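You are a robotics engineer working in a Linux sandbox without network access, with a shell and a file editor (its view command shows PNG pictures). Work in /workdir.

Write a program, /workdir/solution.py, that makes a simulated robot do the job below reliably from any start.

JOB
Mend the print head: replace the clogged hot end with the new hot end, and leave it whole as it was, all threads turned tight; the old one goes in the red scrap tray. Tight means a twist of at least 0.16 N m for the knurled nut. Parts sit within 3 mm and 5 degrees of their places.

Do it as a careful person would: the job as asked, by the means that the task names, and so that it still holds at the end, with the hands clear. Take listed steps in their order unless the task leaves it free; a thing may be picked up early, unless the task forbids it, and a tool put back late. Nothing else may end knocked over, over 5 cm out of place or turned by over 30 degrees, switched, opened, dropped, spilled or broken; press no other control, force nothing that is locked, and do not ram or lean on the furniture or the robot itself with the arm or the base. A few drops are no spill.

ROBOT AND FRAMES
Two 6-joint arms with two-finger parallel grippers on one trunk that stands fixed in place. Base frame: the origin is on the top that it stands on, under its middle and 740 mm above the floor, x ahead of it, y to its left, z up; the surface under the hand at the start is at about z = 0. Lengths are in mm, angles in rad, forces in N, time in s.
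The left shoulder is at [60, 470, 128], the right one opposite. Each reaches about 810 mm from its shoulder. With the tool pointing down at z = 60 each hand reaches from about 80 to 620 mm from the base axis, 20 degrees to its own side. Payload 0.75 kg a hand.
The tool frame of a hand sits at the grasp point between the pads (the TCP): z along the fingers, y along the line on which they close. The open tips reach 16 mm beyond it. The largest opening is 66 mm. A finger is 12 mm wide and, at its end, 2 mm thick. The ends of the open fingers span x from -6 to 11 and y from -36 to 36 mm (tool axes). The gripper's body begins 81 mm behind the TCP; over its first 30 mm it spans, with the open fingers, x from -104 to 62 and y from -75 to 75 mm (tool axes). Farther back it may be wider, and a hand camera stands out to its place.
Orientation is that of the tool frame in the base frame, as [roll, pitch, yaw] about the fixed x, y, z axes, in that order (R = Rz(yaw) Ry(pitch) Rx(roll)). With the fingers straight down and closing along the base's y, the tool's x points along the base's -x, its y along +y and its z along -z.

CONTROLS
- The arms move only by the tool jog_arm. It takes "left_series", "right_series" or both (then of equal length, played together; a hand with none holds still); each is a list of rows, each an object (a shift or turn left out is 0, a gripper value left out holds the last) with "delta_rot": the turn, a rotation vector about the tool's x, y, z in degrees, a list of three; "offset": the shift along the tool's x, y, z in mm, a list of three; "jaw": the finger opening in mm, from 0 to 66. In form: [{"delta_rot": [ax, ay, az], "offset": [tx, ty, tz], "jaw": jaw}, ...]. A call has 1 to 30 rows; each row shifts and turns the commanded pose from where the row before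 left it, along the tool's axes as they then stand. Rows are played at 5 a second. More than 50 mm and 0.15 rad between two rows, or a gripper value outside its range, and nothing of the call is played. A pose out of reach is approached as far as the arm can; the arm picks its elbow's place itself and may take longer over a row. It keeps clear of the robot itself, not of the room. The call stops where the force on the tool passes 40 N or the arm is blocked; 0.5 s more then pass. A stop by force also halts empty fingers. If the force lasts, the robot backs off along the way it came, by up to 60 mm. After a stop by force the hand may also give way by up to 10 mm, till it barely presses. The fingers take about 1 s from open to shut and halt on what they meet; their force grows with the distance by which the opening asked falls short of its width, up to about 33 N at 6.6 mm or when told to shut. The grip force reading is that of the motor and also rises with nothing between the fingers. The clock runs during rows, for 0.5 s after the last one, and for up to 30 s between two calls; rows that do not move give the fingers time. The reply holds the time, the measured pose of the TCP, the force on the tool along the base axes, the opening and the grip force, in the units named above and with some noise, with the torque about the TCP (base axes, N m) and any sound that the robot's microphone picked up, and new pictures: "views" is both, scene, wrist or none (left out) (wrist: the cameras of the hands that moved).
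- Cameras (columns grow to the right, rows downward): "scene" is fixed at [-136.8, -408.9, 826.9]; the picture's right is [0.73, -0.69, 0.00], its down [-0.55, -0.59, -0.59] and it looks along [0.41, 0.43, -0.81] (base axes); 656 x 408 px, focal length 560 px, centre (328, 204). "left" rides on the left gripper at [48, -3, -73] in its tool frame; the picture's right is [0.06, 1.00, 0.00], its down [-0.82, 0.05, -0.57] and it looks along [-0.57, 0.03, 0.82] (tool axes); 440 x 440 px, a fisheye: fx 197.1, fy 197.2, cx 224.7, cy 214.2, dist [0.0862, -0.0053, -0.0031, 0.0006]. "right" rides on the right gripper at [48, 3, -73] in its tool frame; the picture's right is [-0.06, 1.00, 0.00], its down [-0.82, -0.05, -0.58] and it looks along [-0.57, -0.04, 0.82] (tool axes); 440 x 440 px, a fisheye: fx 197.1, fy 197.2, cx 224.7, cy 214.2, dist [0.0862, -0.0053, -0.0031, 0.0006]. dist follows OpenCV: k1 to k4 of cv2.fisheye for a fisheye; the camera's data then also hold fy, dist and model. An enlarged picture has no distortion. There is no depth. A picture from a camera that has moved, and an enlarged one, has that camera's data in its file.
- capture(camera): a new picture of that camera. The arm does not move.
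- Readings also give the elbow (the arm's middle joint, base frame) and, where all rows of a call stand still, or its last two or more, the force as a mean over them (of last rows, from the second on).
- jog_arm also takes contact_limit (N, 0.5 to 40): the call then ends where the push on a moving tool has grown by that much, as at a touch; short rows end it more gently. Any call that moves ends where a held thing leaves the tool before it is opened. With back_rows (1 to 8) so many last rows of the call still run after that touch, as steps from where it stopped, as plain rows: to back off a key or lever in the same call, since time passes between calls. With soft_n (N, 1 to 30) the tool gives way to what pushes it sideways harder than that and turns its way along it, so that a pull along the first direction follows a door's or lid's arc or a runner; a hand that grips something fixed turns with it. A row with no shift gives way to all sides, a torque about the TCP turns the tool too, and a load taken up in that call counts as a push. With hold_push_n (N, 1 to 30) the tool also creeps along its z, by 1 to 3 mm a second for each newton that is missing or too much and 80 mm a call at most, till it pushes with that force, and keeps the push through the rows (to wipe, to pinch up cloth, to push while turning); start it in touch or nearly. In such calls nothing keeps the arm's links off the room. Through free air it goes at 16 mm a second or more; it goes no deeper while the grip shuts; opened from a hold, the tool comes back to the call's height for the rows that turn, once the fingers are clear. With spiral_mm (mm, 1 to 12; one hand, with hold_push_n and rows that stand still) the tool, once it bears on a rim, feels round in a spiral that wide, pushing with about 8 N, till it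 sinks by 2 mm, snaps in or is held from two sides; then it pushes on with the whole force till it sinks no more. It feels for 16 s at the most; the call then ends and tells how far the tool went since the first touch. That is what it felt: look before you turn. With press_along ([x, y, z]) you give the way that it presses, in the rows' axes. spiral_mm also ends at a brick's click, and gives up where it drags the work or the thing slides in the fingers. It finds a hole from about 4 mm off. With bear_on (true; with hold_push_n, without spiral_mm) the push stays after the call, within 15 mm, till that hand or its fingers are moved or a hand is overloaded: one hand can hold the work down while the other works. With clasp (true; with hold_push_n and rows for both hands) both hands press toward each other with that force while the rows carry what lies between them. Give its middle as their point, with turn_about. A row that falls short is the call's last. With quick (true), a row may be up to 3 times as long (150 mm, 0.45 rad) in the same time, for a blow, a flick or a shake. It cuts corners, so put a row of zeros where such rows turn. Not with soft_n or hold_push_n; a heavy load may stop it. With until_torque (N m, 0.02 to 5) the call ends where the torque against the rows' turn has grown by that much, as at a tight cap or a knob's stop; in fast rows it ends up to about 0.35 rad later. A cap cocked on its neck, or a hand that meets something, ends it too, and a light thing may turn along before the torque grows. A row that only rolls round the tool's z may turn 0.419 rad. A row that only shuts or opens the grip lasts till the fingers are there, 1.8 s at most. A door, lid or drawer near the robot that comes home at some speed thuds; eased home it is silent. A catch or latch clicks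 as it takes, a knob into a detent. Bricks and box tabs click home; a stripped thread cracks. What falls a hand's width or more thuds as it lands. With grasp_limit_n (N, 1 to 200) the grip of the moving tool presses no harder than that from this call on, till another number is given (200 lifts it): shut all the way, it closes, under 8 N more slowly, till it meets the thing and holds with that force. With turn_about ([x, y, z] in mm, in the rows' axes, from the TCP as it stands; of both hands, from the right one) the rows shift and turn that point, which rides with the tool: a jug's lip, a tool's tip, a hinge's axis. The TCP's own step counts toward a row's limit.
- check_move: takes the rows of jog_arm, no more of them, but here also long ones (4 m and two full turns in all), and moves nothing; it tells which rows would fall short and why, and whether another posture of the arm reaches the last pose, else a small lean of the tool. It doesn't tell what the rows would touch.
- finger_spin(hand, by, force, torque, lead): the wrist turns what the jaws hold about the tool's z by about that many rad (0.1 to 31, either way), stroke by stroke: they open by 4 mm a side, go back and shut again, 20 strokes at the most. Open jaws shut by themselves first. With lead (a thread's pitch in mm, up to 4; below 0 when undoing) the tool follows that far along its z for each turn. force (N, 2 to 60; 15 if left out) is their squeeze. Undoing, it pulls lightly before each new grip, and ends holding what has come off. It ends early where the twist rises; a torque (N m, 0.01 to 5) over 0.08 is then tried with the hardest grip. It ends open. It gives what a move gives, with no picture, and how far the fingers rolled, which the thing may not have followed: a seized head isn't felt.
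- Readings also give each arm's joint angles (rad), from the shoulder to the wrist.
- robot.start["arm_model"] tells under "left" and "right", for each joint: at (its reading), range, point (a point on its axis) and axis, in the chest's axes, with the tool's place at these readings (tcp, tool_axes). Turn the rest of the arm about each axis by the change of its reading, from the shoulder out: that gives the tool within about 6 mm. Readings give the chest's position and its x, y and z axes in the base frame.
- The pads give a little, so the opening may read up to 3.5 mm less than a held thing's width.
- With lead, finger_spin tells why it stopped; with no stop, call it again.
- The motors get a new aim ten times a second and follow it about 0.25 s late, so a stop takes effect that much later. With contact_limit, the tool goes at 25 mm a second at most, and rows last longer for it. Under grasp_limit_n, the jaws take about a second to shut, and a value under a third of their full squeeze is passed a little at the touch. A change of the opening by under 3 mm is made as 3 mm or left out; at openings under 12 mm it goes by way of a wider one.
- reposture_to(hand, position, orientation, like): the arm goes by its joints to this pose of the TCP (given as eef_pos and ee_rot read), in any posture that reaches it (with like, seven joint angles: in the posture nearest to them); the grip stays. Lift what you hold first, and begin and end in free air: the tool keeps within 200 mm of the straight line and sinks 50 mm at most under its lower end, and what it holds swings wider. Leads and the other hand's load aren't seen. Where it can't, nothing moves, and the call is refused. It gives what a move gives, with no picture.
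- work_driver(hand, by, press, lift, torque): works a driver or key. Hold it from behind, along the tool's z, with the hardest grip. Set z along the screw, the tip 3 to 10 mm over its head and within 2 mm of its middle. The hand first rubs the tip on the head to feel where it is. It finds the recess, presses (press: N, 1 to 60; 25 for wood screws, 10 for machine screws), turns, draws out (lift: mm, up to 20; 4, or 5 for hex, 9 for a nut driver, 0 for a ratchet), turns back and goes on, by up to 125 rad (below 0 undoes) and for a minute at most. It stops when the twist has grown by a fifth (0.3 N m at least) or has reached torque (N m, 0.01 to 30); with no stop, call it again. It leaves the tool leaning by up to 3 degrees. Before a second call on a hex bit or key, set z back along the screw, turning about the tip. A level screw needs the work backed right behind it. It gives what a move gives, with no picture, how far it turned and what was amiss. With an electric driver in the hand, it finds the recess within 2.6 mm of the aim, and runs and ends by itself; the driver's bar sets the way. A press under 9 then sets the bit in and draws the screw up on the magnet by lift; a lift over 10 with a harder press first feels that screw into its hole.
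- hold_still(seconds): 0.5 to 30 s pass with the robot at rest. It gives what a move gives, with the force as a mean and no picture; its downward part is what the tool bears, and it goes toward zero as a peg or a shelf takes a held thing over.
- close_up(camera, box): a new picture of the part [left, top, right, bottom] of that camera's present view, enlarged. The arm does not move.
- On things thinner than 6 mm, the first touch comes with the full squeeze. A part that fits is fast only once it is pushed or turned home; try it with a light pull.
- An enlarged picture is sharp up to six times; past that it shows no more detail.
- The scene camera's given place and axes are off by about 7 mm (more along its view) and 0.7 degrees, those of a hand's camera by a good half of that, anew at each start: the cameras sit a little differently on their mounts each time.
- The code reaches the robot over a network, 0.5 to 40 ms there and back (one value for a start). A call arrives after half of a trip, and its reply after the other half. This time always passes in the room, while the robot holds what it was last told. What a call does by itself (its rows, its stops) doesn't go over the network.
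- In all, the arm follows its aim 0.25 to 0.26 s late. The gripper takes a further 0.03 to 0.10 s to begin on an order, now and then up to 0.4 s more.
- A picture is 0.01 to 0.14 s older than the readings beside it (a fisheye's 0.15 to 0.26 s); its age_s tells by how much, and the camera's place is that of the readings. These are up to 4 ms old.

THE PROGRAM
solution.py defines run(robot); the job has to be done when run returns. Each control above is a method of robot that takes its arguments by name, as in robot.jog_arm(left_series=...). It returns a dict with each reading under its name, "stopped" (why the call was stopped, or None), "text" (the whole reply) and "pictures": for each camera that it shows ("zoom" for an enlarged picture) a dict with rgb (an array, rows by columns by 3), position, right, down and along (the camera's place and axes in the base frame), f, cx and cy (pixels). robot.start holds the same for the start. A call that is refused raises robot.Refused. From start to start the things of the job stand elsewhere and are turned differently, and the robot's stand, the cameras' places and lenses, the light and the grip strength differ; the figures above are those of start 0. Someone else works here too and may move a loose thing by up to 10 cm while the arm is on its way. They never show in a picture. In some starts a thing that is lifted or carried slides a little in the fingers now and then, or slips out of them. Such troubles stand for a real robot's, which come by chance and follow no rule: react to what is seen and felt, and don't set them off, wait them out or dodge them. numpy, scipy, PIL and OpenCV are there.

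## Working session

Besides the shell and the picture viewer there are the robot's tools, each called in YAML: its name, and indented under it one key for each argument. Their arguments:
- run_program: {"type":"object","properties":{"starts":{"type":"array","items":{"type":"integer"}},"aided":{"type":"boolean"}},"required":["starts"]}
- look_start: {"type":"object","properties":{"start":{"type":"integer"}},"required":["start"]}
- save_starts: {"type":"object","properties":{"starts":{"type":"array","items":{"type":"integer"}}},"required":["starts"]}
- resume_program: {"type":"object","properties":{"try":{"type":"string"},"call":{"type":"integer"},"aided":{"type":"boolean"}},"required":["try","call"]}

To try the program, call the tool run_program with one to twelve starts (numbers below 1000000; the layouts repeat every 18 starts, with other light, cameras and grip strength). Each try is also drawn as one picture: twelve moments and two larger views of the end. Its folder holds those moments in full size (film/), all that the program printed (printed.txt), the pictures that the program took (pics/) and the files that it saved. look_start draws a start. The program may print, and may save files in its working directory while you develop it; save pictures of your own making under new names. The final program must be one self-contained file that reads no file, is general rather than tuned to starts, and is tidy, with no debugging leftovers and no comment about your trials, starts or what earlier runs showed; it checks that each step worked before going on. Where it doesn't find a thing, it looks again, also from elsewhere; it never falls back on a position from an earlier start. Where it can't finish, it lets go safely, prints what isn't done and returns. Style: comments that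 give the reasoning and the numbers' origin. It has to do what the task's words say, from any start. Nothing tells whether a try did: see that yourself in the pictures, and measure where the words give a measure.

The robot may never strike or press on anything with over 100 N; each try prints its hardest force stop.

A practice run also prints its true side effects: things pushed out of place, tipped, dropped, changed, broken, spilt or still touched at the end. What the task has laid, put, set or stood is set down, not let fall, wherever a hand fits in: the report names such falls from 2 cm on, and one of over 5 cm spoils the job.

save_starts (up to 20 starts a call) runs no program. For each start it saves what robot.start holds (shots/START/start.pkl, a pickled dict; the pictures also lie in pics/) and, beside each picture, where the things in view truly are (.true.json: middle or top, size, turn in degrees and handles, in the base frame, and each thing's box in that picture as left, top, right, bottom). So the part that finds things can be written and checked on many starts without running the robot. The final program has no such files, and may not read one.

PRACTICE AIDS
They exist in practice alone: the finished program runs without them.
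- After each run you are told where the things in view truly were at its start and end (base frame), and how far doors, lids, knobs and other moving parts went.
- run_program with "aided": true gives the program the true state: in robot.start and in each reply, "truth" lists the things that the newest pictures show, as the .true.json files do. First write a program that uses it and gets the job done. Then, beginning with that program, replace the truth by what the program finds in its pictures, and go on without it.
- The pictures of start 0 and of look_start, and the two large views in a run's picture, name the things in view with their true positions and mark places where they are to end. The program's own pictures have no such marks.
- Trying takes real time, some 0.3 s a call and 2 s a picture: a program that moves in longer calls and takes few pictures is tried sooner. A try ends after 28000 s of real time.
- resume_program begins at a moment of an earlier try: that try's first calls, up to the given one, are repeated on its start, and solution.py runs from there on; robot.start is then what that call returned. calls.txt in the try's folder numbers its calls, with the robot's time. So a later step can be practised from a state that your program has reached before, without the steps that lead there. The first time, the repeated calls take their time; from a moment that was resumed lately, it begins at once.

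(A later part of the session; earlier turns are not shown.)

```bash
cd /workdir && cat src/e_arm.py
```

```text
# ---------------------------------------------------------------------------
# One arm with its camera. Its readings are some millimetres and degrees off,
# so every picture of the print head (which is screwed down) teaches a filter
# where the tool truly is. All poses handed to an arm are true ones.
# ---------------------------------------------------------------------------


class Trouble(Exception):
    """A step did not work."""


class Bumped(Trouble):
    """A move through what should be free air was stopped."""


class Unreachable(Trouble):
    """An arm can't get to a pose, or not without touching something."""


class Moved(Trouble):
    """A thing is no longer where it was."""


class Dropped(Trouble):
    """The held thing has left the fingers."""


class Arm:
    # Half the band in which friction holds each joint still, and how far
    # gravity pulls it off its aim (rad), from slow sweeps of the joints.
    FRICTION = np.array([4, 9, 8, 1.5, 1.5, 4]) * 1e-3
    SAG = np.array([0, 11, 11, 0, 0, 0]) * 1e-3
    # The filter's state: six joint offsets (rad), six joint bendings under the
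    # hand's weight, the arm's base (shift, turn), the camera's turn on its
    # mount, and a rest (shift, turn) that holds only near the present posture.
    DOUBT = np.r_[np.radians([2, 1.5, 1.5, 2, 2, 2]), np.radians([0.01, 0.6, 0.6, 1, 1, 0.01]),
                  spread((8, 8, 2), (0.2, 0.2, 1)), np.radians([0.5] * 3), spread(0.8, 0.2)]

    def __init__(self, robot, side):
        self.robot, self.side = robot, side
        self.chain = Chain(robot.start, side)
        self.unlearn()
        self.sag, self.way, self.travel = self.SAG.copy(), np.zeros(6), 0.0
        self.q = self.held = None
        self.note(robot.start)
        self.aim = self.chain.tool(self.q - self.SAG)
        self.lens = View(robot.start["pictures"][side])
        self.mount, self.calibrated = inv(self.reading) @ self.lens.told, False

    def unlearn(self):
        self.state, self.cover = np.zeros(len(self.DOUBT)), np.diag(self.DOUBT ** 2)

    def note(self, reply):
        """Takes in the readings. The pose is read more finely than the joints."""
        self.reply = reply
        self.reading = pose(Rotation.from_euler("xyz", reply[self.side + "_ee_rot"]).as_matrix(),
                            reply[self.side + "_eef_pos"])
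        q = np.array(reply[self.side + "_joint angles"])[Chain.READ] * self.chain.sign
        slopes = self.chain.jacobian(q) * np.array([1, 1, 1, 300, 300, 300])[:, None]
        miss = gap(self.chain.tool(q), self.reading) * [1, 1, 1, 300, 300, 300]
        q = q + np.linalg.solve(slopes.T @ slopes + 300 ** 2 * 0.1 * np.eye(6), slopes.T @ miss)
        if self.q is not None:
            self.travel += np.abs(q - self.q)[:5].max()
        self.q = q
        self.opening = reply[self.side + "_gripper_width"]
        self.force, self.torque = np.array(reply[self.side + "_force"]), np.array(reply[self.side + "_wrist_torque"])
        return reply

    def true_at(self, q, state=None):
        state = self.state if state is None else state
        weight_at = apply(self.chain.tool(q), (-15, 0, -110))
        lever = [f[:3, a] @ np.cross(weight_at - f[:3, 3], -Z) / 400
                 for f, a in zip(self.chain.frames(q), Chain.AXES)]
        tool = self.chain.tool(q + state[:6] + state[6:12] * lever)
        return moved(twist(state[12:18]) @ tool, state[21:27])

    @property
    def tool(self):
        return self.true_at(self.q)

    def camera_at(self, state):
        return self.true_at(self.q, state) @ self.mount @ twist(np.r_[0, 0, 0, state[18:21]])

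    @property
    def camera(self):
        return self.camera_at(self.state)

    @property
    def eye(self):
        """The camera's pose in the tool frame."""
        return inv(self.tool) @ self.camera

    def joints_for(self, target, near):
        """The readings at which the tool truly stands at target."""
        q, asked = near, target
        for _ in range(3):
            asked = moved(asked, gap(self.true_at(q), target)) if q is not near else moved(
                target, gap(self.true_at(q), self.chain.tool(q)))
            q = self.chain.nearest(asked, q)
            if q is None:
                raise Unreachable("a pose is out of the %s arm's reach" % self.side)
        return q

    def expect(self, place):
        """Where a thing at place should show in the camera, how that depends
        on the filter's state, and how sure it is (in the thing's axes)."""
        fade = np.exp(-self.travel / 0.3)
        keep = np.r_[np.ones(21), np.full(6, fade)]
        self.state, self.travel = self.state * keep, 0.0
        self.cover = self.cover * np.outer(keep, keep) + np.diag((1 - keep ** 2) * self.DOUBT ** 2)
        seen = inv(self.camera) @ place
        slopes = np.stack([untwist(inv(seen) @ inv(self.camera_at(self.state + 1e-4 * e)) @ place) / 1e-4
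                           for e in np.eye(len(self.state))], 1)
        return seen, slopes, np.sqrt(np.diag(slopes @ self.cover @ slopes.T))

    def learn(self, place, found):
        """A Kalman step from the fit of a thing that is known to be at place."""
        noise = np.linalg.inv(found.known + 1e-6 * np.eye(6)) + np.diag(spread(0.05, 0.05) ** 2)
        seen, slopes, _ = self.expect(place)
        # The play in the gears may have shifted since the last picture.
        self.cover[21:, 21:] += np.diag(spread(0.3, 0.05) ** 2)
        gain = self.cover @ slopes.T @ np.linalg.inv(slopes @ self.cover @ slopes.T + noise)
        before = self.state
        for _ in range(3):
            miss = untwist(inv(inv(self.camera) @ place) @ found.place)
            self.state = before + gain @ (miss + slopes @ (self.state - before))
        self.cover -= gain @ slopes @ self.cover

    # -- pictures

    def picture(self):
        return View(self.robot.capture(camera=self.side)["pictures"][self.side])

    def close_up(self, points, margin=8):
        """An enlarged picture around points that are given in the camera's
        frame. It has no distortion, so it is kept within 55 degrees (200 pixels)
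        of the lens's axis, where things are not drawn out too much."""
        whole = self.lens
        pixels = whole.pixels(points)
        low = np.clip(pixels.min(0) - margin, whole.centre - 190, whole.centre + 110)
        high = np.clip(pixels.max(0) + margin, low + 70, whole.centre + 190)
        box = [float(v) for v in (*low, *high)]
        return View(self.robot.close_up(camera=self.side, box=box)["pictures"]["zoom"])

    def in_the_way(self):
        """The hand as a body that hides things from its own camera."""
        return fingers(self.opening) + PALM, inv(self.eye)

    def calibrate(self):
        """Finds the camera's place on its mount from the outline of the finger
        tips, which are darker than anything behind them."""
        picture = self.robot.close_up(camera=self.side, box=[125, 110, 325, 310])["pictures"]["zoom"]
        view = View({**picture, "rgb": np.repeat(picture["rgb"].max(2, keepdims=True), 3, 2)})
        tips = fingers(self.opening, "black", -14)
        found = max((fit(view, tips, shift(z=depth) @ inv(self.mount), spread(4, 0.4), search=48)
                     for depth in (-8, -4, 0, 4, 8)), key=lambda f: f.share)
        if found.share > 0.8:
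            self.mount, self.calibrated = inv(found.place), True
            self.unlearn()

    # -- moves

    def play(self, aims, jaw=None, rest=0, **options):
        """Sends aims (poses as the arm reads them) as rows of jog_arm. Returns
        whether a stop that the options ask for came; any other is raised."""
        aims = list(aims) + [aims[-1]] * rest
        for first in range(0, len(aims), 30):
            way = [self.aim] + aims[first:first + 30]
            steps = [untwist(inv(a) @ b) for a, b in zip(way, way[1:])]
            rows = [{"offset": s[:3].round(4).tolist(), "delta_rot": np.degrees(s[3:]).round(5).tolist()} for s in steps]
            if jaw is not None:
                rows[0]["jaw"] = float(np.clip(jaw, 0, 66))
            try:
                stopped = self.note(self.robot.jog_arm(**{self.side + "_series": rows}, **options))["stopped"]
            except self.robot.Refused as refusal:
                raise Unreachable(str(refusal))
            self.aim = way[-1]
            if stopped:
                # After a stop the robot aims at where the tool is read or, after
                # a touch, at the nearest place on the line of the rows.
                line = [a @ twist(part * s) for a, s in zip(way, steps) for part in np.linspace(0, 1, 21)]
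                nearest = min(line, key=lambda aim: np.linalg.norm(aim[:3, 3] - self.reading[:3, 3]))
                self.aim, self.way = nearest if "row's line" in stopped else self.reading, np.zeros(6)
            self.feel_load()
            if stopped:
                if "as was asked" in stopped or "amount asked" in stopped:
                    return True
                raise Bumped(stopped)
        return False

    def feel_load(self):
        """Fingers that have shut 4 mm beyond a thing's width have lost it."""
        thing = self.held
        if thing and self.opening < thing.width - 4:
            thing.last_place, self.held = self.tool @ thing.grip, None
            raise Dropped("the %s slipped out of the fingers" % thing.name)

    def line(self, q, target, speed):
        """Postures, a row apart, on the straight line from posture q to target."""
        start, postures = self.true_at(q), []
        whole = gap(start, target)
        count = int(np.ceil(max(1e-3, np.linalg.norm(whole[:3]) * 5 / speed, np.linalg.norm(whole[3:]) / 0.11)))
        for k in range(1, count + 1):
            q = self.joints_for(moved(start, whole * k / count), q)
            postures.append(q)
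        return postures

    def arc(self, q, goal, speed):
        """Postures, a row apart, with all joints turning evenly from q to goal."""
        rates = np.array([self.chain.jacobian(p) @ (goal - q) for p in np.linspace(q, goal, 7)])
        count = np.ceil(max(1e-3, np.linalg.norm(rates[:, :3], axis=1).max() * 5 / speed,
                            np.linalg.norm(rates[:, 3:], axis=1).max() / 0.11))
        return list(np.linspace(q, goal, int(count) + 1)[1:])

    def follow(self, postures, jaw=None, rest=0, **options):
        """Each joint is aimed ahead by its friction and against its sag, so
        that the tool keeps to the way. What is left over corrects the sag."""
        begun, aims = self.q, []
        for before, q in zip([begun] + postures, postures):
            self.way = np.where(np.abs(q - before) > 0.0007, np.sign(q - before), self.way)
            aims.append(self.chain.tool(q + self.way * self.FRICTION - self.sag))
        if self.play(aims, jaw, rest, **options):
            return False
        left = self.q - postures[-1]
        if rest:
            self.sag += np.clip(left, -0.006, 0.006) * np.where(np.abs(postures[-1] - begun) > 0.004, 0.7, 0)
        return True

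    def go(self, target, speed=60, jaw=None, rest=1, **options):
        """A straight move at speed mm/s; false if a touch ended it."""
        return self.follow(self.line(self.q, target, speed), jaw, rest, **options)

    def press(self, target):
        """A slow move that may end on something. The arm is soft, some 1.5 N for
        each mm that it stays behind; what is left over here is not its sag."""
        sag = self.sag.copy()
        self.go(target, speed=25, rest=2)
        self.sag = sag

    def settle(self, target, point=(0, 0, 0), across=0.7, along=1.5, tries=6):
        """Nudges the joints until a point that rides with the tool is within
        across and along (mm, level and upright) of where target puts it."""
        for attempt in range(tries + 1):
            miss = apply(target, point) - apply(self.tool, point)
            tilt = np.degrees(np.linalg.norm(gap(self.tool, target)[3:]))
            done = np.hypot(*miss[:2]) < across and abs(miss[2]) < along and tilt < 1.0
            if done or attempt == tries:
                return done
            # The wrist has little friction, so the last millimetre or two are
            # left to it: half a degree of tilt does no harm.
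            whole = self.joints_for(target, self.q) - self.q
            slopes = self.chain.jacobian(self.q)
            slopes[:3] += np.cross(slopes[3:].T, target[:3, :3] @ np.array(point, float)).T
            weight = np.r_[1 / across, 1 / across, 1 / along, [1 / np.radians(0.7)] * 3]
            stiff = np.where(np.sign(whole) == self.way, 60, 30000 * self.FRICTION)
            heavy = slopes * weight[:, None]
            # Each move scatters by 0.5 mm, so only three quarters of a miss are made up.
            step = 0.75 * np.linalg.solve(heavy.T @ heavy + np.diag(stiff ** 2.0), heavy.T @ heavy @ whole)
            way = np.where(np.abs(step) > 0.0008, np.sign(step), self.way)
            aim = self.chain.nearest(self.aim, self.q) + step + 0.7 * (way - self.way) * self.FRICTION
            self.way = way
            self.play([self.chain.tool(aim)], rest=1)

    def relax(self):
        """Takes back half of the lead against friction; a joint that keeps it
        all creeps on by some millimetres while the hand rolls."""
        self.play([self.chain.tool(self.chain.nearest(self.aim, self.q) - 0.5 * self.way * self.FRICTION)])
        self.way = 0.5 * self.way

    def roll(self, to, step=23, rest=1, **options):
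        """Turns the last joint alone to an angle; 23 degrees is about the most for a row."""
        degrees = to - np.degrees(self.chain.nearest(self.aim, self.q)[5])
        count = int(np.ceil(abs(degrees) / step + 1e-6))
        aims = [self.aim @ turn("z", degrees * (k + 1) / count) for k in range(count)]
        return self.play(aims, rest=rest, **options)

    def jaws(self, opening):
        self.play([self.aim], opening, rest=2)
        return self.opening
```

```bash
cd /workdir && cat src/h_hands.py
```

```text
# ---------------------------------------------------------------------------
# Handling: ways through free air, finding, picking up and setting down.
# ---------------------------------------------------------------------------


def first(candidates):
    return next(iter(candidates), None)


def looking(x, y, z, yaw=0):
    """The tool pointing down at a place, with its camera looking toward yaw."""
    return shift(x, y, z) @ turn("z", yaw) @ DOWN


class Hands:
    HOVER = 70.0
    # The room (mm) that a hand is to have on its way to a grasp. In a nook it may
    # brush past things: its model is generous, and a touch ends the move.
    SPARE, SQUEEZE = 2.0, -2.0
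    # Tool poses from which a wrist camera overlooks the work, best first; the
    # last two look back toward the trunk.
    LOOKOUTS = [("right", looking(200, -150, 260)), ("left", looking(210, 150, 260)), ("right", looking(270, -20, 240)),
                ("left", looking(300, 110, 250)), ("right", looking(150, -20, 240)), ("right", looking(260, -250, 240)),
                ("right", looking(170, -180, 240, 180)), ("left", looking(170, 180, 240, 180))]

    def __init__(self, robot):
        self.arms = {side: Arm(robot, side) for side in ("right", "left")}
        self.right = self.arms["right"]
        self.bench = Bench()
        self.working = None
        # Arm and tool pose of the grasps that have come to nothing.
        self.failed = []

    def holder(self, thing):
        return first(arm for arm in self.arms.values() if arm.held is thing)

    # -- ways

    def outline(self, arm, opening=None):
        """Points on a hand and its load, in the tool frame."""
        points = hand_points(round(arm.opening if opening is None else opening))
        return np.vstack([points, apply(arm.held.grip, arm.held.points)]) if arm.held else points

    def ease(self, arm, q):
        """How far (mm) a posture is from a bad one: the upper arm at the wall,
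        which is 525 mm to the right of the print head; the arm folded back over
        its own base; a wrist so straight that it can't follow rows."""
        wall = -565 if self.bench.head is None else self.bench.head[1, 3] - 525
        elbow = arm.chain.shoulder[1] + arm.chain.upper * np.sin(q[1]) * np.sin(q[0])
        return min(elbow - wall, 300 * (q[1] + 0.85), 300 * (q[4] - 0.2))

    def posture(self, arm, target):
        """The posture for a tool pose, with 30 mm of ease and 0.12 rad left in each joint."""
        return first(q for q in arm.chain.postures(target, 0.12) if self.ease(arm, q) > 30)

    def roll_pose(self, place, degrees):
        """The right tool pointing down at a place, with its last joint at an angle."""
        return looking(*place[:3, 3], heading(place[:2, 3] - self.right.chain.shoulder[:2]) - degrees)

    def clear(self, points, floor=15):
        """Whether some points stay over a floor, 15 mm from everything, and 25 mm
        from the trunk, whose place is less well known."""
        return points[:, 2].min() > floor and self.bench.room(points) > 15 and self.bench.off_trunk(points) > 25

    def column(self, arm, q):
        """A posture and those straight above it, 20 mm apart, while they are easy."""
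        foot, postures = arm.true_at(q), [q]
        for rise in np.arange(20, 360 - foot[2, 3], 20):
            try:
                above = arm.joints_for(shift(z=rise) @ foot, postures[-1])
            except Unreachable:
                break
            if self.ease(arm, above) < min(20, self.ease(arm, q)) or np.abs(above - postures[-1]).max() > 0.3:
                break
            postures.append(above)
        return postures

    def hubs(self, arm, ends):
        """Postures to pass through: over the print head, where there is room to
        roll, and over the ends of a way, but well out from the trunk."""
        places = [arm.true_at(q)[:2, 3] for q in ends]
        places = [(max(x, 200), y) for x, y in places] + ([] if self.bench.head is None else [self.bench.head[:2, 3]])
        found = [self.posture(arm, looking(x, y, z)) for x, y in places for z in (130, 200, 270)]
        return [np.r_[q[:5], end[5]] for q in found if q is not None for end in ends]

    def route(self, arm, goal, free):
        """The quickest chain of postures to goal, if any: straight up, across by turning
        the joints evenly, and straight down. A link is only tested once it is on
        the quickest chain that is left."""
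        up, down = self.column(arm, arm.q), self.column(arm, goal)[::-1]
        nodes = np.array(up + self.hubs(arm, [arm.q, goal]) + down)
        cost = 0.3 + np.linalg.norm((nodes[:, None] - nodes) * [2, 2, 2, 1, 1, 1], axis=2)
        blocked = [not free(q) for q in nodes]
        cost[blocked] = cost[:, blocked] = 0
        passed = {(k, k + 1) for k in [*range(len(up) - 1), *range(len(nodes) - len(down), len(nodes) - 1)]}
        for link in passed:
            cost[link] = 0.1
        while True:
            before, chain = dijkstra(cost, indices=0, return_predecessors=True)[1], [len(nodes) - 1]
            if before[-1] < 0:
                return None
            while chain[0]:
                chain.insert(0, before[chain[0]])
            for a, b in zip(chain, chain[1:]):
                if (a, b) not in passed and not all(map(free, arm.arc(nodes[a], nodes[b], 100))):
                    cost[a, b] = 0
                    break
                passed.add((a, b))
            else:
                return list(nodes[chain])

    def travel(self, arm, target, jaw=None, speed=150):
        """Takes a hand to target; the other hand makes room."""
        if self.working not in (None, arm):
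            self.rest(self.working)
        self.working = arm
        goal = self.posture(arm, target)
        if goal is None:
            raise Unreachable("a pose is out of the %s arm's reach" % arm.side)
        goal, points = arm.joints_for(target, goal), self.outline(arm, max(arm.opening, jaw or 0))
        ease = min(15, self.ease(arm, arm.q) - 3, self.ease(arm, goal) - 3)

        def free(q):
            return self.ease(arm, q) > ease and self.clear(apply(arm.true_at(q), points), floor)

        # A lost part may stand anywhere, even on the print head; the hand then keeps as high as it can.
        lost = any(t.place is None and t.last_place is not None and not self.holder(t) for t in self.bench.things)
        for floor in (STUD_TOP + 15, 90, 50, 15) if lost else (15,):
            chain = self.route(arm, goal, free)
            if chain:
                break
        else:
            raise Unreachable("the %s arm finds no free way" % arm.side)
        way = [q for a, b in zip(chain, chain[1:]) for q in arm.arc(a, b, speed)]
        # The fingers open only once they are clear.
        clear = next((k for k, q in enumerate(way) if jaw is None or free(q)), 0)
        if clear:
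            arm.follow(way[:clear])
        arm.follow(way[clear:], jaw, rest=2)

    def rest(self, arm):
        """Takes an arm off the work, to above the leaflets and to its own side."""
        self.working = None
        self.travel(arm, looking(380, np.sign(arm.chain.shoulder[1]) * 420, 320), speed=200)
        self.working = None

    # -- finding

    def look_from(self, side, tool):
        arm = self.arms[side]
        self.travel(arm, tool, jaw=None if arm.held else 66, speed=200)
        if not arm.calibrated:
            arm.calibrate()
        return arm, arm.picture()

    def find_head(self, arm, view):
        bench, fits = self.bench, []
        seats = [shift(0, side * STUD, DECK + 33) for side in (1, -1)]
        whole = FRAME + placed(EXTRUDER, shift(z=DECK)) + placed(NUT, seats[0]) + placed(NUT, seats[1])
        for guess in head_guesses(view, arm.camera):
            fits.append(fit(view, whole, inv(arm.camera) @ guess, spread(8, 4), [arm.in_the_way()], search=9))
        found = max(fits, key=lambda f: f.share, default=None)
        if found is None or found.share < 0.7:
            return False
        # The picture tells how the camera is tilted; with that known, the
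        # head's place is taken anew and the arm's base is put back on its own.
        bench.head = levelled(arm.camera @ found.place)
        arm.learn(bench.head, found)
        bench.head = levelled(inv(twist(arm.state[12:18] * [1, 1, 0, 0, 0, 1])) @ bench.head)
        arm.state[[12, 13, 17]] = 0
        for thing in bench.nuts + [bench.extruder, bench.old]:
            thing.place = bench.seat(thing)
        return True

    def survey(self):
        """Finds the print head, the tray, the new hot end and the leaflet."""
        bench, sides, found = self.bench, set(), False
        self.rest(self.arms["left"])
        for side, tool in self.LOOKOUTS:
            arm, view = self.look_from(side, tool)
            if bench.head is None and not self.find_head(arm, view):
                continue
            bench.sight_head(arm, view)
            bench.sight_head(arm)
            for thing in (bench.tray, bench.new):
                if thing.place is None:
                    bench.spot(arm, view, thing)
            bench.chart(arm, view)
            sides.add(side)
            found = self.right.calibrated and bench.tray.place is not None and bench.new.place is not None
            if found and len(sides) == 2 and self.arms["left"].calibrated:
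                break
        if not found:
            raise Trouble("the print head, the scrap tray or the new hot end is not to be seen")
        bench.find_leaflet()
        bench.to_kit = bench.to_clutter

    def look_at_seat(self, thing):
        """Looks down on the print head, from up to three sides, until a part is
        seen right down in its seat; one that is higher up in its guide is noted too."""
        bench, arm, seen = self.bench, self.right, False
        for way in (0, 40, -40):
            self.travel(arm, self.roll_pose(bench.head @ shift(z=190), way), jaw=66)
            bench.sight_head(arm)
            seen |= bench.seen_in_guide(arm, thing)
            if seen and bench.seated(thing):
                break
        if not seen:
            thing.place = None

    def views_of(self, thing, place, height):
        """Up to two lookouts at a height over a thing, from different sides."""
        x, y, z = apply(place, thing.middle)
        found = {}
        for arm in sorted(self.arms.values(), key=lambda arm: arm is not self.working):
            for back, yaw in itertools.product((0, 80), (0, 90, -90, 180)):
                tool = looking(x, y, min(z + height, 260), yaw) @ shift(back)
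                if self.posture(arm, tool) is not None and self.clear(apply(tool, self.outline(arm, 66))):
                    found.setdefault(yaw, (arm.side, tool))
        return list(found.values())[:2]

    def search(self, thing, side, tool):
        try:
            arm, view = self.look_from(side, tool)
        except Unreachable:
            return False
        self.bench.sight_head(arm, view)
        if not self.bench.spot(arm, view, thing):
            return False
        self.bench.chart(arm, view)
        return True

    def locate(self, thing):
        """Finds a lost thing: in its guide if it was last over that, then from above
        where it was last, then from all lookouts. A look from close by has to bear
        it out, and tells better how it lies."""
        if thing.place is not None or self.holder(thing):
            return
        if thing is not self.bench.tray and np.hypot(*gap(thing.last_place, self.bench.seat(thing))[:2]) < 30:
            self.look_at_seat(thing)
            if thing.place is not None:
                return
        for lookout in self.views_of(thing, thing.last_place, 210) + self.LOOKOUTS:
            if self.search(thing, *lookout):
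                close = self.views_of(thing, thing.place, 100 + 1.5 * thing.radius)
                if not close or any(self.search(thing, *lookout) for lookout in close):
                    return
                thing.place = None
        raise Trouble("the %s is not to be seen" % thing.name)

    # -- picking up

    def way_in(self, arm, thing, place, grasp):
        """The least room that a hand has on its way to a grasp; none at all if the arm
        doesn't reach, or would touch the table or the trunk. Room at the trunk
        counts a third, since its place is less well known."""
        ways = [place @ grasp.tool @ shift(z=-back) for back in (0, 15, 35, self.HOVER)]
        low = over_table(ways[0], grasp.opening, thing.ground(place))
        if low < 0.5 or any(self.posture(arm, tool) is None for tool in ways[::3]):
            return -np.inf
        points = np.vstack([apply(tool, hand_points(grasp.opening)) for tool in ways])
        trunk = self.bench.off_trunk(points) / 3
        return min(low, self.bench.room(points, [thing]), trunk) if trunk > 0.5 else -np.inf

    def given_up(self, arm, tool):
        """Whether a grasp within 10 mm and 17 degrees of this one has failed twice."""
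        return sum(other is arm and np.abs(gap(tried, tool) / spread(10, 17)).max() < 1 for other, tried in self.failed) > 1

    def choose(self, thing, place, grasps, arms, spare=SPARE, count=None):
        """The arm and grasp with the most room (up to 8 mm) for their cost, among the
        count cheapest; None if no hand would pass with so many mm to spare."""
        most, choice = -np.inf, None
        for grasp in sorted((g for g in grasps if slant(place @ g.tool) < 80), key=lambda g: g.cost_at(place))[:count]:
            for arm in (arm for arm in arms if arm.calibrated):
                worth = (arm is self.working) - grasp.cost_at(place)
                if worth + 8 > most and not self.given_up(arm, place @ grasp.tool):
                    room = self.way_in(arm, thing, place, grasp)
                    if room > spare and worth + min(room, 8) > most:
                        most, choice = worth + min(room, 8), (arm, grasp)
        return choice

    def see_again(self, arm, thing, grasp):
        """Whether a thing is still about where the open fingers are heading, and
        they have the room that was planned. One in its guide is placed by the print head."""
        bench, before = self.bench, thing.place
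        needed = np.clip(self.way_in(arm, thing, before, grasp) - 1.5, self.SQUEEZE - 1, 0.5)
        if not (bench.sight_head(arm) if bench.guided(thing) else bench.confirm(arm, thing, before)):
            thing.place = None
            return False
        strayed = np.abs(apply(thing.place, thing.points) - apply(before, thing.points)).max()
        return strayed < 12 and (bench.guided(thing) or self.way_in(arm, thing, thing.place, grasp) > needed)

    def approach(self, arm, thing, grasp):
        """Brings the open fingers round a thing, looking at it twice on the way.
        False if it has moved or a finger touches something."""
        self.travel(arm, thing.place @ grasp.tool @ shift(z=-self.HOVER), jaw=grasp.opening)
        if not self.bench.guided(thing):
            self.bench.sight_head(arm, arm.picture())
        if not self.see_again(arm, thing, grasp):
            return False
        arm.go(thing.place @ grasp.tool @ shift(z=-22))
        if not self.see_again(arm, thing, grasp):
            return False
        target = thing.place @ grasp.tool
        arm.settle(target @ shift(z=-22), PAD, 1.2, 2.5, tries=4)
        if not arm.go(target, contact_limit=18):
            arm.go(target @ shift(z=-30))
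            return False
        arm.settle(target, PAD, 1.0, 1.0)
        return True

    def take(self, arm, thing, grasp):
        """Notes that the shut fingers hold a thing. They have centred it and
        turned it square to themselves; the rest is as it lay."""
        off = untwist(inv(arm.tool) @ thing.place @ grasp.tool) * [1, 0, 1, 0, 1, 0]
        thing.grip = thing.first_grip = thing.squared(twist(off) @ inv(grasp.tool))
        thing.last_place, thing.place, thing.width, arm.held = thing.place, None, grasp.width, thing

    def pick(self, thing, arm, grasp):
        """Grips a thing and lifts it clear; false if the fingers don't get it."""
        tried, height = [(arm, thing.place @ grasp.tool)], self.bench.height(thing, thing.place)
        try:
            there = self.approach(arm, thing, grasp)
        except Unreachable:
            self.failed += 2 * tried
            return False
        if there and abs(arm.jaws(0) - grasp.width) < 2.5:
            self.take(arm, thing, grasp)
            lift = 30 if height is None else thing.FREE - height + 12
            if not arm.go(shift(z=lift) @ arm.tool, speed=40, contact_limit=25):
                raise Bumped("the %s is caught on something" % thing.name)
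            return True
        if there:
            thing.place = None
            arm.jaws(grasp.opening)
            arm.go(arm.tool @ shift(z=-self.HOVER))
        self.failed += tried
        return False

    def check_grip(self, arm):
        """Measures how the held thing sits. It may have stayed, have slid along
        the pads, or have also turned about the line on which they close. One
        camera sees that turn poorly, so a freer fit has to be clearly better."""
        thing, pad = arm.held, shift(*PAD)
        solids, seen = placed(thing.solids, inv(pad) @ thing.grip), inv(arm.eye) @ pad
        view = arm.close_up(corners(solids, seen), margin=20)
        others = self.bench.seen_by(arm, [thing])
        fits = [(1.0, fit(view, solids, seen, spread(0.3, 0.3), others, reaches=(5, 3, 3))),
                (0.95, fit(view, solids, seen, spread((3, 0.3, 2), 0.5), others, search=30, reaches=(5, 3, 3)))]
        fits += [(0.8, fit(view, solids, seen @ turn("y", way), spread((3, 0.3, 3), (0.5, 5, 0.5)), others, search=30))
                 for way in (0, 10, -10)]
        found = max(fits, key=lambda pair: pair[0] * pair[1].merit)[1]
        if found.share < 0.45:
            return False
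        thing.grip = arm.eye @ found.place @ inv(pad) @ thing.grip
        return True

    # -- setting down

    def release(self, arm, back=45):
        thing = arm.held
        thing.place = thing.last_place = arm.tool @ thing.grip
        arm.held, here = None, arm.tool
        arm.jaws(thing.width + 14)
        arm.go(here @ shift(z=-back))

    def fits(self, arm, thing, place, grasp=None):
        """Whether a hand can set a thing down at a place, as it holds it or in some
        grasp, and draw back, all 8 mm from other things and 25 mm from the trunk.
        The tray is measured just before it is used, so 4 mm will do there."""
        bench, grip = self.bench, thing.grip_for(grasp)
        tool, opening = place @ inv(grip), min(66, round((grasp or thing).width + 14))
        ways = [tool @ shift(z=-45)] + [shift(z=rise) @ tool for rise in (self.HOVER, 0, 25)]
        if over_table(tool, opening, thing.ground(place)) < 1 or any(self.posture(arm, way) is None for way in ways[:3]):
            return False
        points = np.vstack([apply(way, hand_points(opening)) for way in ways] + [apply(way @ grip, thing.points) for way in ways[1:]])
        return (bench.off_trunk(points) > 25 and bench.room(points, [thing, bench.tray]) > 8
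                and bench.room(points, [thing]) > (4 if thing is bench.old else 8))

    def lay(self, arm, places, tray=None):
        """Sets the held thing down on the first of some places (a function that
        lists them anew from the map) that is still free when the hand gets there."""
        thing, bench = arm.held, self.bench
        for _ in range(5):
            place = planned = first(places())
            if place is None:
                break
            self.travel(arm, shift(z=self.HOVER) @ place @ inv(thing.grip), speed=120)
            view = arm.picture()
            if tray:
                within = inv(tray.place) @ place
                if not (bench.confirm(arm, tray, tray.place, 0.65) or bench.spot(arm, view, tray)):
                    tray.place = None
                    raise Moved("the scrap tray has gone")
                place = tray.place @ within
            bench.chart(arm, view)
            self.check_grip(arm)
            if np.linalg.norm(gap(planned, place)[:3]) > 15 or not self.fits(arm, thing, place):
                continue
            tool = place @ inv(thing.grip)
            arm.go(shift(z=10) @ tool)
            arm.settle(shift(z=10) @ tool, PAD, 2.0, 1.5, tries=3)
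            # The arm is soft: it has touched down once it stays behind its aim.
            for depth in (2, 5, 8, 11):
                arm.press(shift(z=-depth) @ tool)
                if arm.tool[2, 3] > tool[2, 3] - depth + 1.5:
                    break
            self.release(arm)
            if not bench.confirm(arm, thing, thing.place):
                thing.place = None
            return self.locate(thing)
        raise Trouble("there is no free place for the %s" % thing.name)
```

```bash
cd /workdir && cat src/i_job.py
```

```text
# ---------------------------------------------------------------------------
# The job, in the order of the leaflet.
# ---------------------------------------------------------------------------


class Job(Hands):
    # Strokes run between these angles of the last joint, whose range is 175.
    SWING = 150
    LEAD = PITCH * 2 * SWING / 360
    # Where to try a part that didn't go in: as measured anew, then to all sides.
    TRIES = [shift(x, y) for x, y in ((0, 0), (0, 0), (1.2, 0), (-1.2, 0), (0, 1.2), (0, -1.2))]
    TIGHT = 0.16

    # -- turning a nut

    def grip_nut(self, nut, degrees, ahead=0.5):
        """Lets go of a nut on its stud, rolls the hand to an angle and grips anew,
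        with the nut some way ahead of the roll axis, toward the pads' middle."""
        arm = self.right
        grasp = Grasp(inv(nut.place) @ self.roll_pose(nut.place @ shift(z=22), degrees) @ shift(-ahead), 24, 36)
        if np.linalg.norm(gap(arm.tool, nut.place @ grasp.tool)[:3]) < 10:
            arm.jaws(grasp.opening)
            arm.roll(degrees)
            log('   drift', (arm.tool @ inv(grasp.tool))[:3, 3] - nut.place[:3, 3])
            arm.settle(nut.place @ grasp.tool, (0, 0, 10), 1.2, 1.5, tries=4)
        elif not self.approach(arm, nut, grasp):
            raise Trouble("the fingers don't get round a nut")
        arm.relax()
        if abs(arm.jaws(0) - grasp.width) > 2.5:
            nut.place = None
            raise Trouble("a nut is not between the fingers")
        return grasp

    def stuck(self, arm, pull):
        """Whether what the fingers hold stays down while the aim rises by pull mm.
        Friction takes up some 5 mm of that, or 9 after a push; the rest pulls with
        under 10 N, half of what makes the fingers slip."""
        aim, height = arm.aim, arm.tool[2, 3]
        arm.play([shift(z=pull) @ aim], rest=3)
        log('   rise %.1f F %.1f' % (arm.tool[2, 3] - height, arm.force[2]))
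        if arm.tool[2, 3] - height > 2.5:
            return False
        arm.play([aim])
        return True

    def twist_now(self):
        """The reading of the right hand's twist, in the sense of tightening."""
        return -self.right.torque @ self.right.tool[:3, 2]

    def unscrew(self, nut):
        """Strokes until the nut comes up; twice as many as its thread should take at most."""
        arm, top = self.right, self.bench.seat(nut)[2, 3] + THREAD
        for _ in range(16):
            grasp = self.grip_nut(nut, self.SWING)
            arm.roll(-self.SWING)
            if not self.stuck(arm, 10):
                nut.place = arm.tool @ inv(grasp.tool)
                nut.started = False
                self.take(arm, nut, grasp)
                arm.go(shift(z=15) @ arm.tool, speed=40)
                return arm
            nut.place = shift(z=min(self.LEAD, top - nut.place[2, 3])) @ nut.place
        raise Trouble("a nut doesn't come off")

    def start_nut(self, nut):
        """Presses a nut on its stud, gives it a stroke and tries it with a pull.
        The stud's cone draws in a nut that is up to 2 mm off; one that is farther
        off would roll down beside it."""
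        arm, stud = self.get(nut), self.bench.seat(nut)

        def on_stud(seat):
            log('   off stud', (inv(seat) @ arm.tool @ nut.grip)[:3, 3])
            return np.hypot(*(inv(seat) @ arm.tool @ nut.grip)[:2, 3]) < 2

        for miss in self.TRIES:
            way = heading((self.roll_pose(stud, -self.SWING) @ nut.grip)[:3, 0])
            seat = shift(*(stud @ miss)[:3, 3]) @ turn("z", way)
            self.line_up(arm, seat, 24, THREAD + 4, (0, 0, 0))
            arm.press(self.hold_over(arm, seat, THREAD - 3.5))
            if not on_stud(seat):
                continue
            cocked = arm.roll(self.SWING, until_torque=0.12)
            if cocked:
                arm.roll(-self.SWING - 15)
            elif on_stud(seat) and self.stuck(arm, 15):
                nut.place = nut.last_place = stud @ shift(z=THREAD - self.LEAD)
                nut.started, arm.held = True, None
                return
        raise Trouble("a nut doesn't take its thread")

    def run_down(self, nut):
        """Strokes until the nut bears: near the end of its thread, or twice in a row."""
        arm, bottom, bore = self.right, self.bench.seat(nut)[2, 3], False
        for _ in range(16):
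            self.grip_nut(nut, -self.SWING)
            arm.roll(-self.SWING + 2, rest=0)
            bears = arm.roll(self.SWING, until_torque=0.12)
            done = (np.degrees(arm.q[5]) + self.SWING) / 360 * PITCH
            nut.place = shift(z=-min(done, nut.place[2, 3] - bottom)) @ nut.place
            log('   stroke', bears, 'left %.2f twist %.3f' % (nut.place[2, 3] - bottom, self.twist_now()))
            if bears and (bore or nut.place[2, 3] < bottom + 1.5):
                return
            bore = bears
        nut.started = False
        raise Trouble("a nut doesn't come down on the extruder")

    def tighten(self, nut):
        """Pulls of 30 degrees with the hardest grip. The fingers slip at about
        0.25 N m, like a clutch, and a longer slip would walk them off the nut.
        The twist is what the wrist reads beyond its own friction."""
        arm, twists = self.right, []

        def pull():
            readings = []
            for angle in range(-10, 16, 5):
                arm.roll(angle, rest=2)
                readings.append(self.twist_now())
            log('   pull', np.array(readings), arm.opening)
            return np.array(readings)

        arm.jaws(35)
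        arm.roll(-15)
        friction = np.median(pull())
        for _ in range(5):
            self.grip_nut(nut, -15, ahead=2)
            twists.append(np.median(pull()[-3:]) - friction)
            if len(twists) > 1 and min(twists[-2:]) > 1.2 * self.TIGHT:
                break
        arm.jaws(35)
        arm.go(shift(z=30) @ arm.tool)
        if max(twists) < self.TIGHT:
            raise Trouble("a nut took only %.2f N m" % max(twists))
        print("nut tightened to %.2f N m" % max(twists))

    # -- putting a part into its seat

    def hold_over(self, arm, place, height):
        """The tool pose that holds the part at a height over a place."""
        return place @ shift(z=height) @ inv(arm.held.grip)

    def line_up(self, arm, seat, high, low, point):
        """Measures head and grip with the part well over its seat, then brings
        it down and sets the point of it that enters first over its hole."""
        self.travel(arm, self.hold_over(arm, seat, high), speed=120)
        if not (self.bench.sight_head(arm) and self.check_grip(arm)):
            raise Trouble("the %s is not to be made out over its seat" % arm.held.name)
        if not arm.held.sits_well():
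            raise Trouble("the %s has shifted in the fingers" % arm.held.name)
        point = apply(arm.held.grip, point)
        arm.settle(self.hold_over(arm, seat, high), point, 1.2, 2.5, tries=3)
        arm.go(self.hold_over(arm, seat, low + 1), rest=3, contact_limit=18)
        self.bench.sight_head(arm)
        arm.settle(self.hold_over(arm, seat, low), point)

    def sink(self, arm, seat, low):
        """Lets the part down in five stages and returns the height that it has got
        to. One that stays behind is moved round in a circle under the arm's push."""
        def height():
            return (arm.tool @ arm.held.grip)[2, 3] - seat[2, 3]

        for stage in np.linspace(low, -3, 6)[1:]:
            arm.press(self.hold_over(arm, seat, stage))
            log('   sink %.1f: %.1f' % (stage, height()), arm.force)
            if height() > stage + 4.5:
                circle = [shift(3 * np.cos(a), 3 * np.sin(a)) @ arm.aim for a in np.linspace(0, 2 * np.pi, 13)]
                arm.play(circle + [arm.aim], rest=3)
                if height() > stage + 4.5:
                    break
        return height()

    def insert(self, arm, seat, high, low, point):
        """A part that is held 5 degrees askew binds part way in, and would bind
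        worse if pulled; from 15 mm down it is let go, and its guide sets it straight."""
        thing = arm.held
        for miss in self.TRIES:
            self.line_up(arm, seat @ miss, high, low, point)
            height = self.sink(arm, seat @ miss, low)
            if height < 15:
                if height > 1.5:
                    arm.press(self.hold_over(arm, seat @ miss, height))
                self.release(arm, self.HOVER)
                thing.place = self.bench.seat(thing)
                return
        raise Trouble("the %s doesn't go into its seat" % thing.name)

    def inspect(self, thing):
        self.look_at_seat(thing)
        if not self.bench.seated(thing):
            raise Trouble("the %s doesn't sit in its place" % thing.name)

    # -- getting a part into a hand, wherever and however it lies

    def in_tray_places(self, arm, grasp=None):
        """Where a hand can lay the clogged hot end in the tray: lengthwise if it can,
        and a little toward its nozzle, which leaves room for fingers at its neck."""
        old, tray = self.bench.old, self.bench.tray
        places = (old.lying(tray.place @ turn("z", way + end) @ shift(x, y, 4), 0, old.RESTS[0][1])
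                  for x, y in ((-7, 0), (0, 0), (-7, 12), (-7, -12)) for way in (0, 15, -15, 30, -30, 45, -45) for end in (0, 180))
        return (place for place in places if self.fits(arm, old, place, grasp))

    def tray_arms(self):
        """The arms that reach into the tray with the hand upright."""
        upright = min(self.bench.old.laying(0), key=lambda g: g.cost)
        return [arm for arm in self.arms.values() if first(self.in_tray_places(arm, upright)) is not None]

    def wanted(self, thing, quarters):
        """The grasps and arms that serve a loose part next: to bring it a quarter
        turn nearer to the right way up, or else to where it belongs."""
        arms = list(self.arms.values())
        if quarters:
            return thing.laying(quarters - 1), arms
        if thing is self.bench.old:
            return thing.laying(0), self.tray_arms()
        if thing is self.bench.new:
            return thing.TO_SEAT, arms
        seat = self.bench.seat(thing)
        return [g for g in thing.TO_SEAT if thing.ROUND or self.posture(self.right, seat @ g.tool) is not None], [self.right]

    def parking(self, arm, thing, now, quarters, handy, grasp=None):
        """Places where a hand can lay a part so many quarter turns from the right way
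        up, turned as little as may be from its pose now. At a handy one, the grasp
        that serves it next has 6 mm of room; only every fifth is tested for that."""
        grip, wanted = thing.grip_for(grasp), handy and self.wanted(thing, quarters)
        for rest in (rest for count, rest in thing.RESTS if count == quarters and slant(rest @ inv(grip)) < 62):
            ways = sorted(range(0, 360, 30), key=lambda way: np.linalg.norm(gap(now, turn("z", way) @ rest)[3:]))
            for spot, way in list(itertools.product(self.bench.free_spots(thing), ways))[::5 if handy else 1]:
                place = thing.lying(spot, way, rest)
                if self.fits(arm, thing, place, grasp) and (not handy or self.choose(thing, place, *wanted, 6, 12)):
                    yield place

    def put_down(self, arm):
        """Lays the held part on the table, as near the right way up as the grip allows."""
        thing = arm.held
        self.lay(arm, lambda: (place for kind in itertools.product(range(3), (True, False))
                               for place in self.parking(arm, thing, arm.tool @ thing.grip, *kind)))

    def way_round(self, thing):
        """An arm and grasp with which a part that can't be gripped as it is wanted can
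        be laid down better: turned toward the right way up, or at least elsewhere."""
        quarters = thing.rest_at(thing.place)[0]
        for spare, after in itertools.product((self.SPARE, 0, self.SQUEEZE), range(max(quarters - 1, 0), 3)):
            choices = [self.choose(thing, thing.place, thing.laying(after), [arm], spare) for arm in self.arms.values()]
            for handy in (True, False):
                able = [arm for arm, grasp in filter(None, choices)
                        if first(self.parking(arm, thing, thing.place, after, handy, grasp)) is not None]
                if able:
                    return self.choose(thing, thing.place, thing.laying(after), able, spare)
        thing.place, self.failed = None, []
        raise Unreachable("there is no room to grip the %s" % thing.name)

    def get(self, thing):
        """Returns an arm that holds a part as its next step needs it."""
        for _ in range(10):
            if self.holder(thing):
                self.put_down(self.holder(thing))
            self.locate(thing)
            if not self.bench.guided(thing):
                choice = thing.rest_at(thing.place)[0] == 0 and self.choose(thing, thing.place, *self.wanted(thing, 0))
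            elif thing in self.bench.nuts:
                return self.unscrew(thing)
            else:
                choice = self.right, thing.FROM_SEAT
            if not choice:
                self.pick(thing, *self.way_round(thing))
            elif self.pick(thing, *choice):
                return choice[0]
        raise Trouble("the %s can't be gripped" % thing.name)

    # -- the steps; each can be taken up again from wherever it broke off

    def put_aside(self, thing):
        self.put_down(self.holder(thing) or self.get(thing))

    def take_off_nut(self, nut):
        """The best place for the extruder, which needs far more room, is kept free."""
        bench, extruder = self.bench, self.bench.extruder
        bench.kept = []
        place = first(self.parking(self.right, extruder, bench.head, 0, False, extruder.FROM_SEAT))
        bench.kept = [] if place is None else [([rod("grey", 56, (0, 40))], place)]
        self.put_aside(nut)
        bench.kept = []

    def in_tray(self):
        bench = self.bench
        if bench.old.place is None:
            return False
        inside = apply(inv(bench.tray.place) @ bench.old.place, bench.old.points)
        return bool(np.all(np.abs(inside[:, :2]) < (66, 51)) and inside[:, 2].min() < 12)

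    def scrap_old(self):
        bench, old = self.bench, self.bench.old
        self.locate(bench.tray)
        self.locate(old)
        if not self.in_tray():
            arm = self.holder(old)
            if arm is None or first(self.in_tray_places(arm)) is None:
                if not self.tray_arms():
                    raise Unreachable("no hand gets into the scrap tray")
                arm = self.get(old)
            self.lay(arm, lambda: self.in_tray_places(arm), bench.tray)
        if not self.in_tray():
            raise Trouble("the clogged hot end is not in the tray")

    def fit_hot_end(self):
        bench, new = self.bench, self.bench.new
        self.locate(new)
        if not bench.seated(new):
            arm = self.get(new)
            self.check_grip(arm)
            # The hand comes from its own side, with that stud between its fingers.
            seat = bench.seat(new) @ turn("z", 90 if arm is self.right else -90)
            self.travel(arm, self.hold_over(arm, seat @ shift(-80), 42), speed=120)
            bench.sight_head(arm)
            self.check_grip(arm)
            # The nozzle meets the deck at a height of 59, the fins at 30.
            self.insert(arm, seat, 75, 33, (0, 0, -30))
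        self.inspect(new)

    def fit_extruder(self):
        extruder = self.bench.extruder
        self.locate(extruder)
        if not self.bench.seated(extruder):
            # It meets the studs at a height of 40, the hot end's neck at 17.
            self.insert(self.get(extruder), self.bench.seat(extruder), 56, 43, (0, 0, 0))
        self.inspect(extruder)

    def fit_nut(self, nut):
        self.locate(nut)
        if not (nut.started and self.bench.guided(nut)):
            self.start_nut(nut)
        self.run_down(nut)
        self.tighten(nut)

    def check_all(self):
        for thing in [self.bench.extruder] + self.bench.nuts:
            self.inspect(thing)

    def steps(self):
        nuts = self.bench.nuts
        return [("find the parts", self.survey),
                ("take off the first nut", lambda: self.take_off_nut(nuts[0])),
                ("take off the second nut", lambda: self.take_off_nut(nuts[1])),
                ("take off the extruder", lambda: self.put_aside(self.bench.extruder)),
                ("put the clogged hot end in the tray", self.scrap_old),
                ("fit the new hot end", self.fit_hot_end),
                ("put the extruder back", self.fit_extruder),
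                ("screw on the first nut", lambda: self.fit_nut(nuts[0])),
                ("screw on the second nut", lambda: self.fit_nut(nuts[1])),
                ("check the print head", self.check_all)]

    def back_off(self):
        """Frees the working hand after trouble: a load is lifted, empty fingers
        open and draw back the way they came."""
        arm = self.working
        if arm is None or self.bench.room(apply(arm.tool, self.outline(arm))) > 15:
            return
        try:
            if arm.held:
                arm.go(shift(z=25) @ arm.tool, speed=40, contact_limit=18)
            else:
                arm.jaws(min(arm.opening + 12, 66))
                arm.go(arm.tool @ shift(z=-40), contact_limit=18)
        except Trouble as trouble:
            print("while backing off:", trouble)

    def attempt(self, step):
        self.failed = []
        for _ in range(6):
            try:
                step()
                return True
            except Trouble as trouble:
                print("trying again:", trouble)
                self.back_off()
        return False

    def leave(self):
        """Sets down what a hand still holds and takes both off the work."""
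        for arm in self.arms.values():
            self.attempt(lambda: arm.held and self.put_down(arm))
        self.attempt(lambda: self.working and self.rest(self.working))

    def work(self, begin_at=0):
        steps = self.steps()
        for number, (_, step) in list(enumerate(steps))[begin_at:]:
            if not self.attempt(step):
                print("not done: " + "; ".join(name for name, _ in steps[number:]))
                break
            checkpoint(self, 's%d' % (number + 1))
        else:
            print("the print head is mended")
        self.leave()
```

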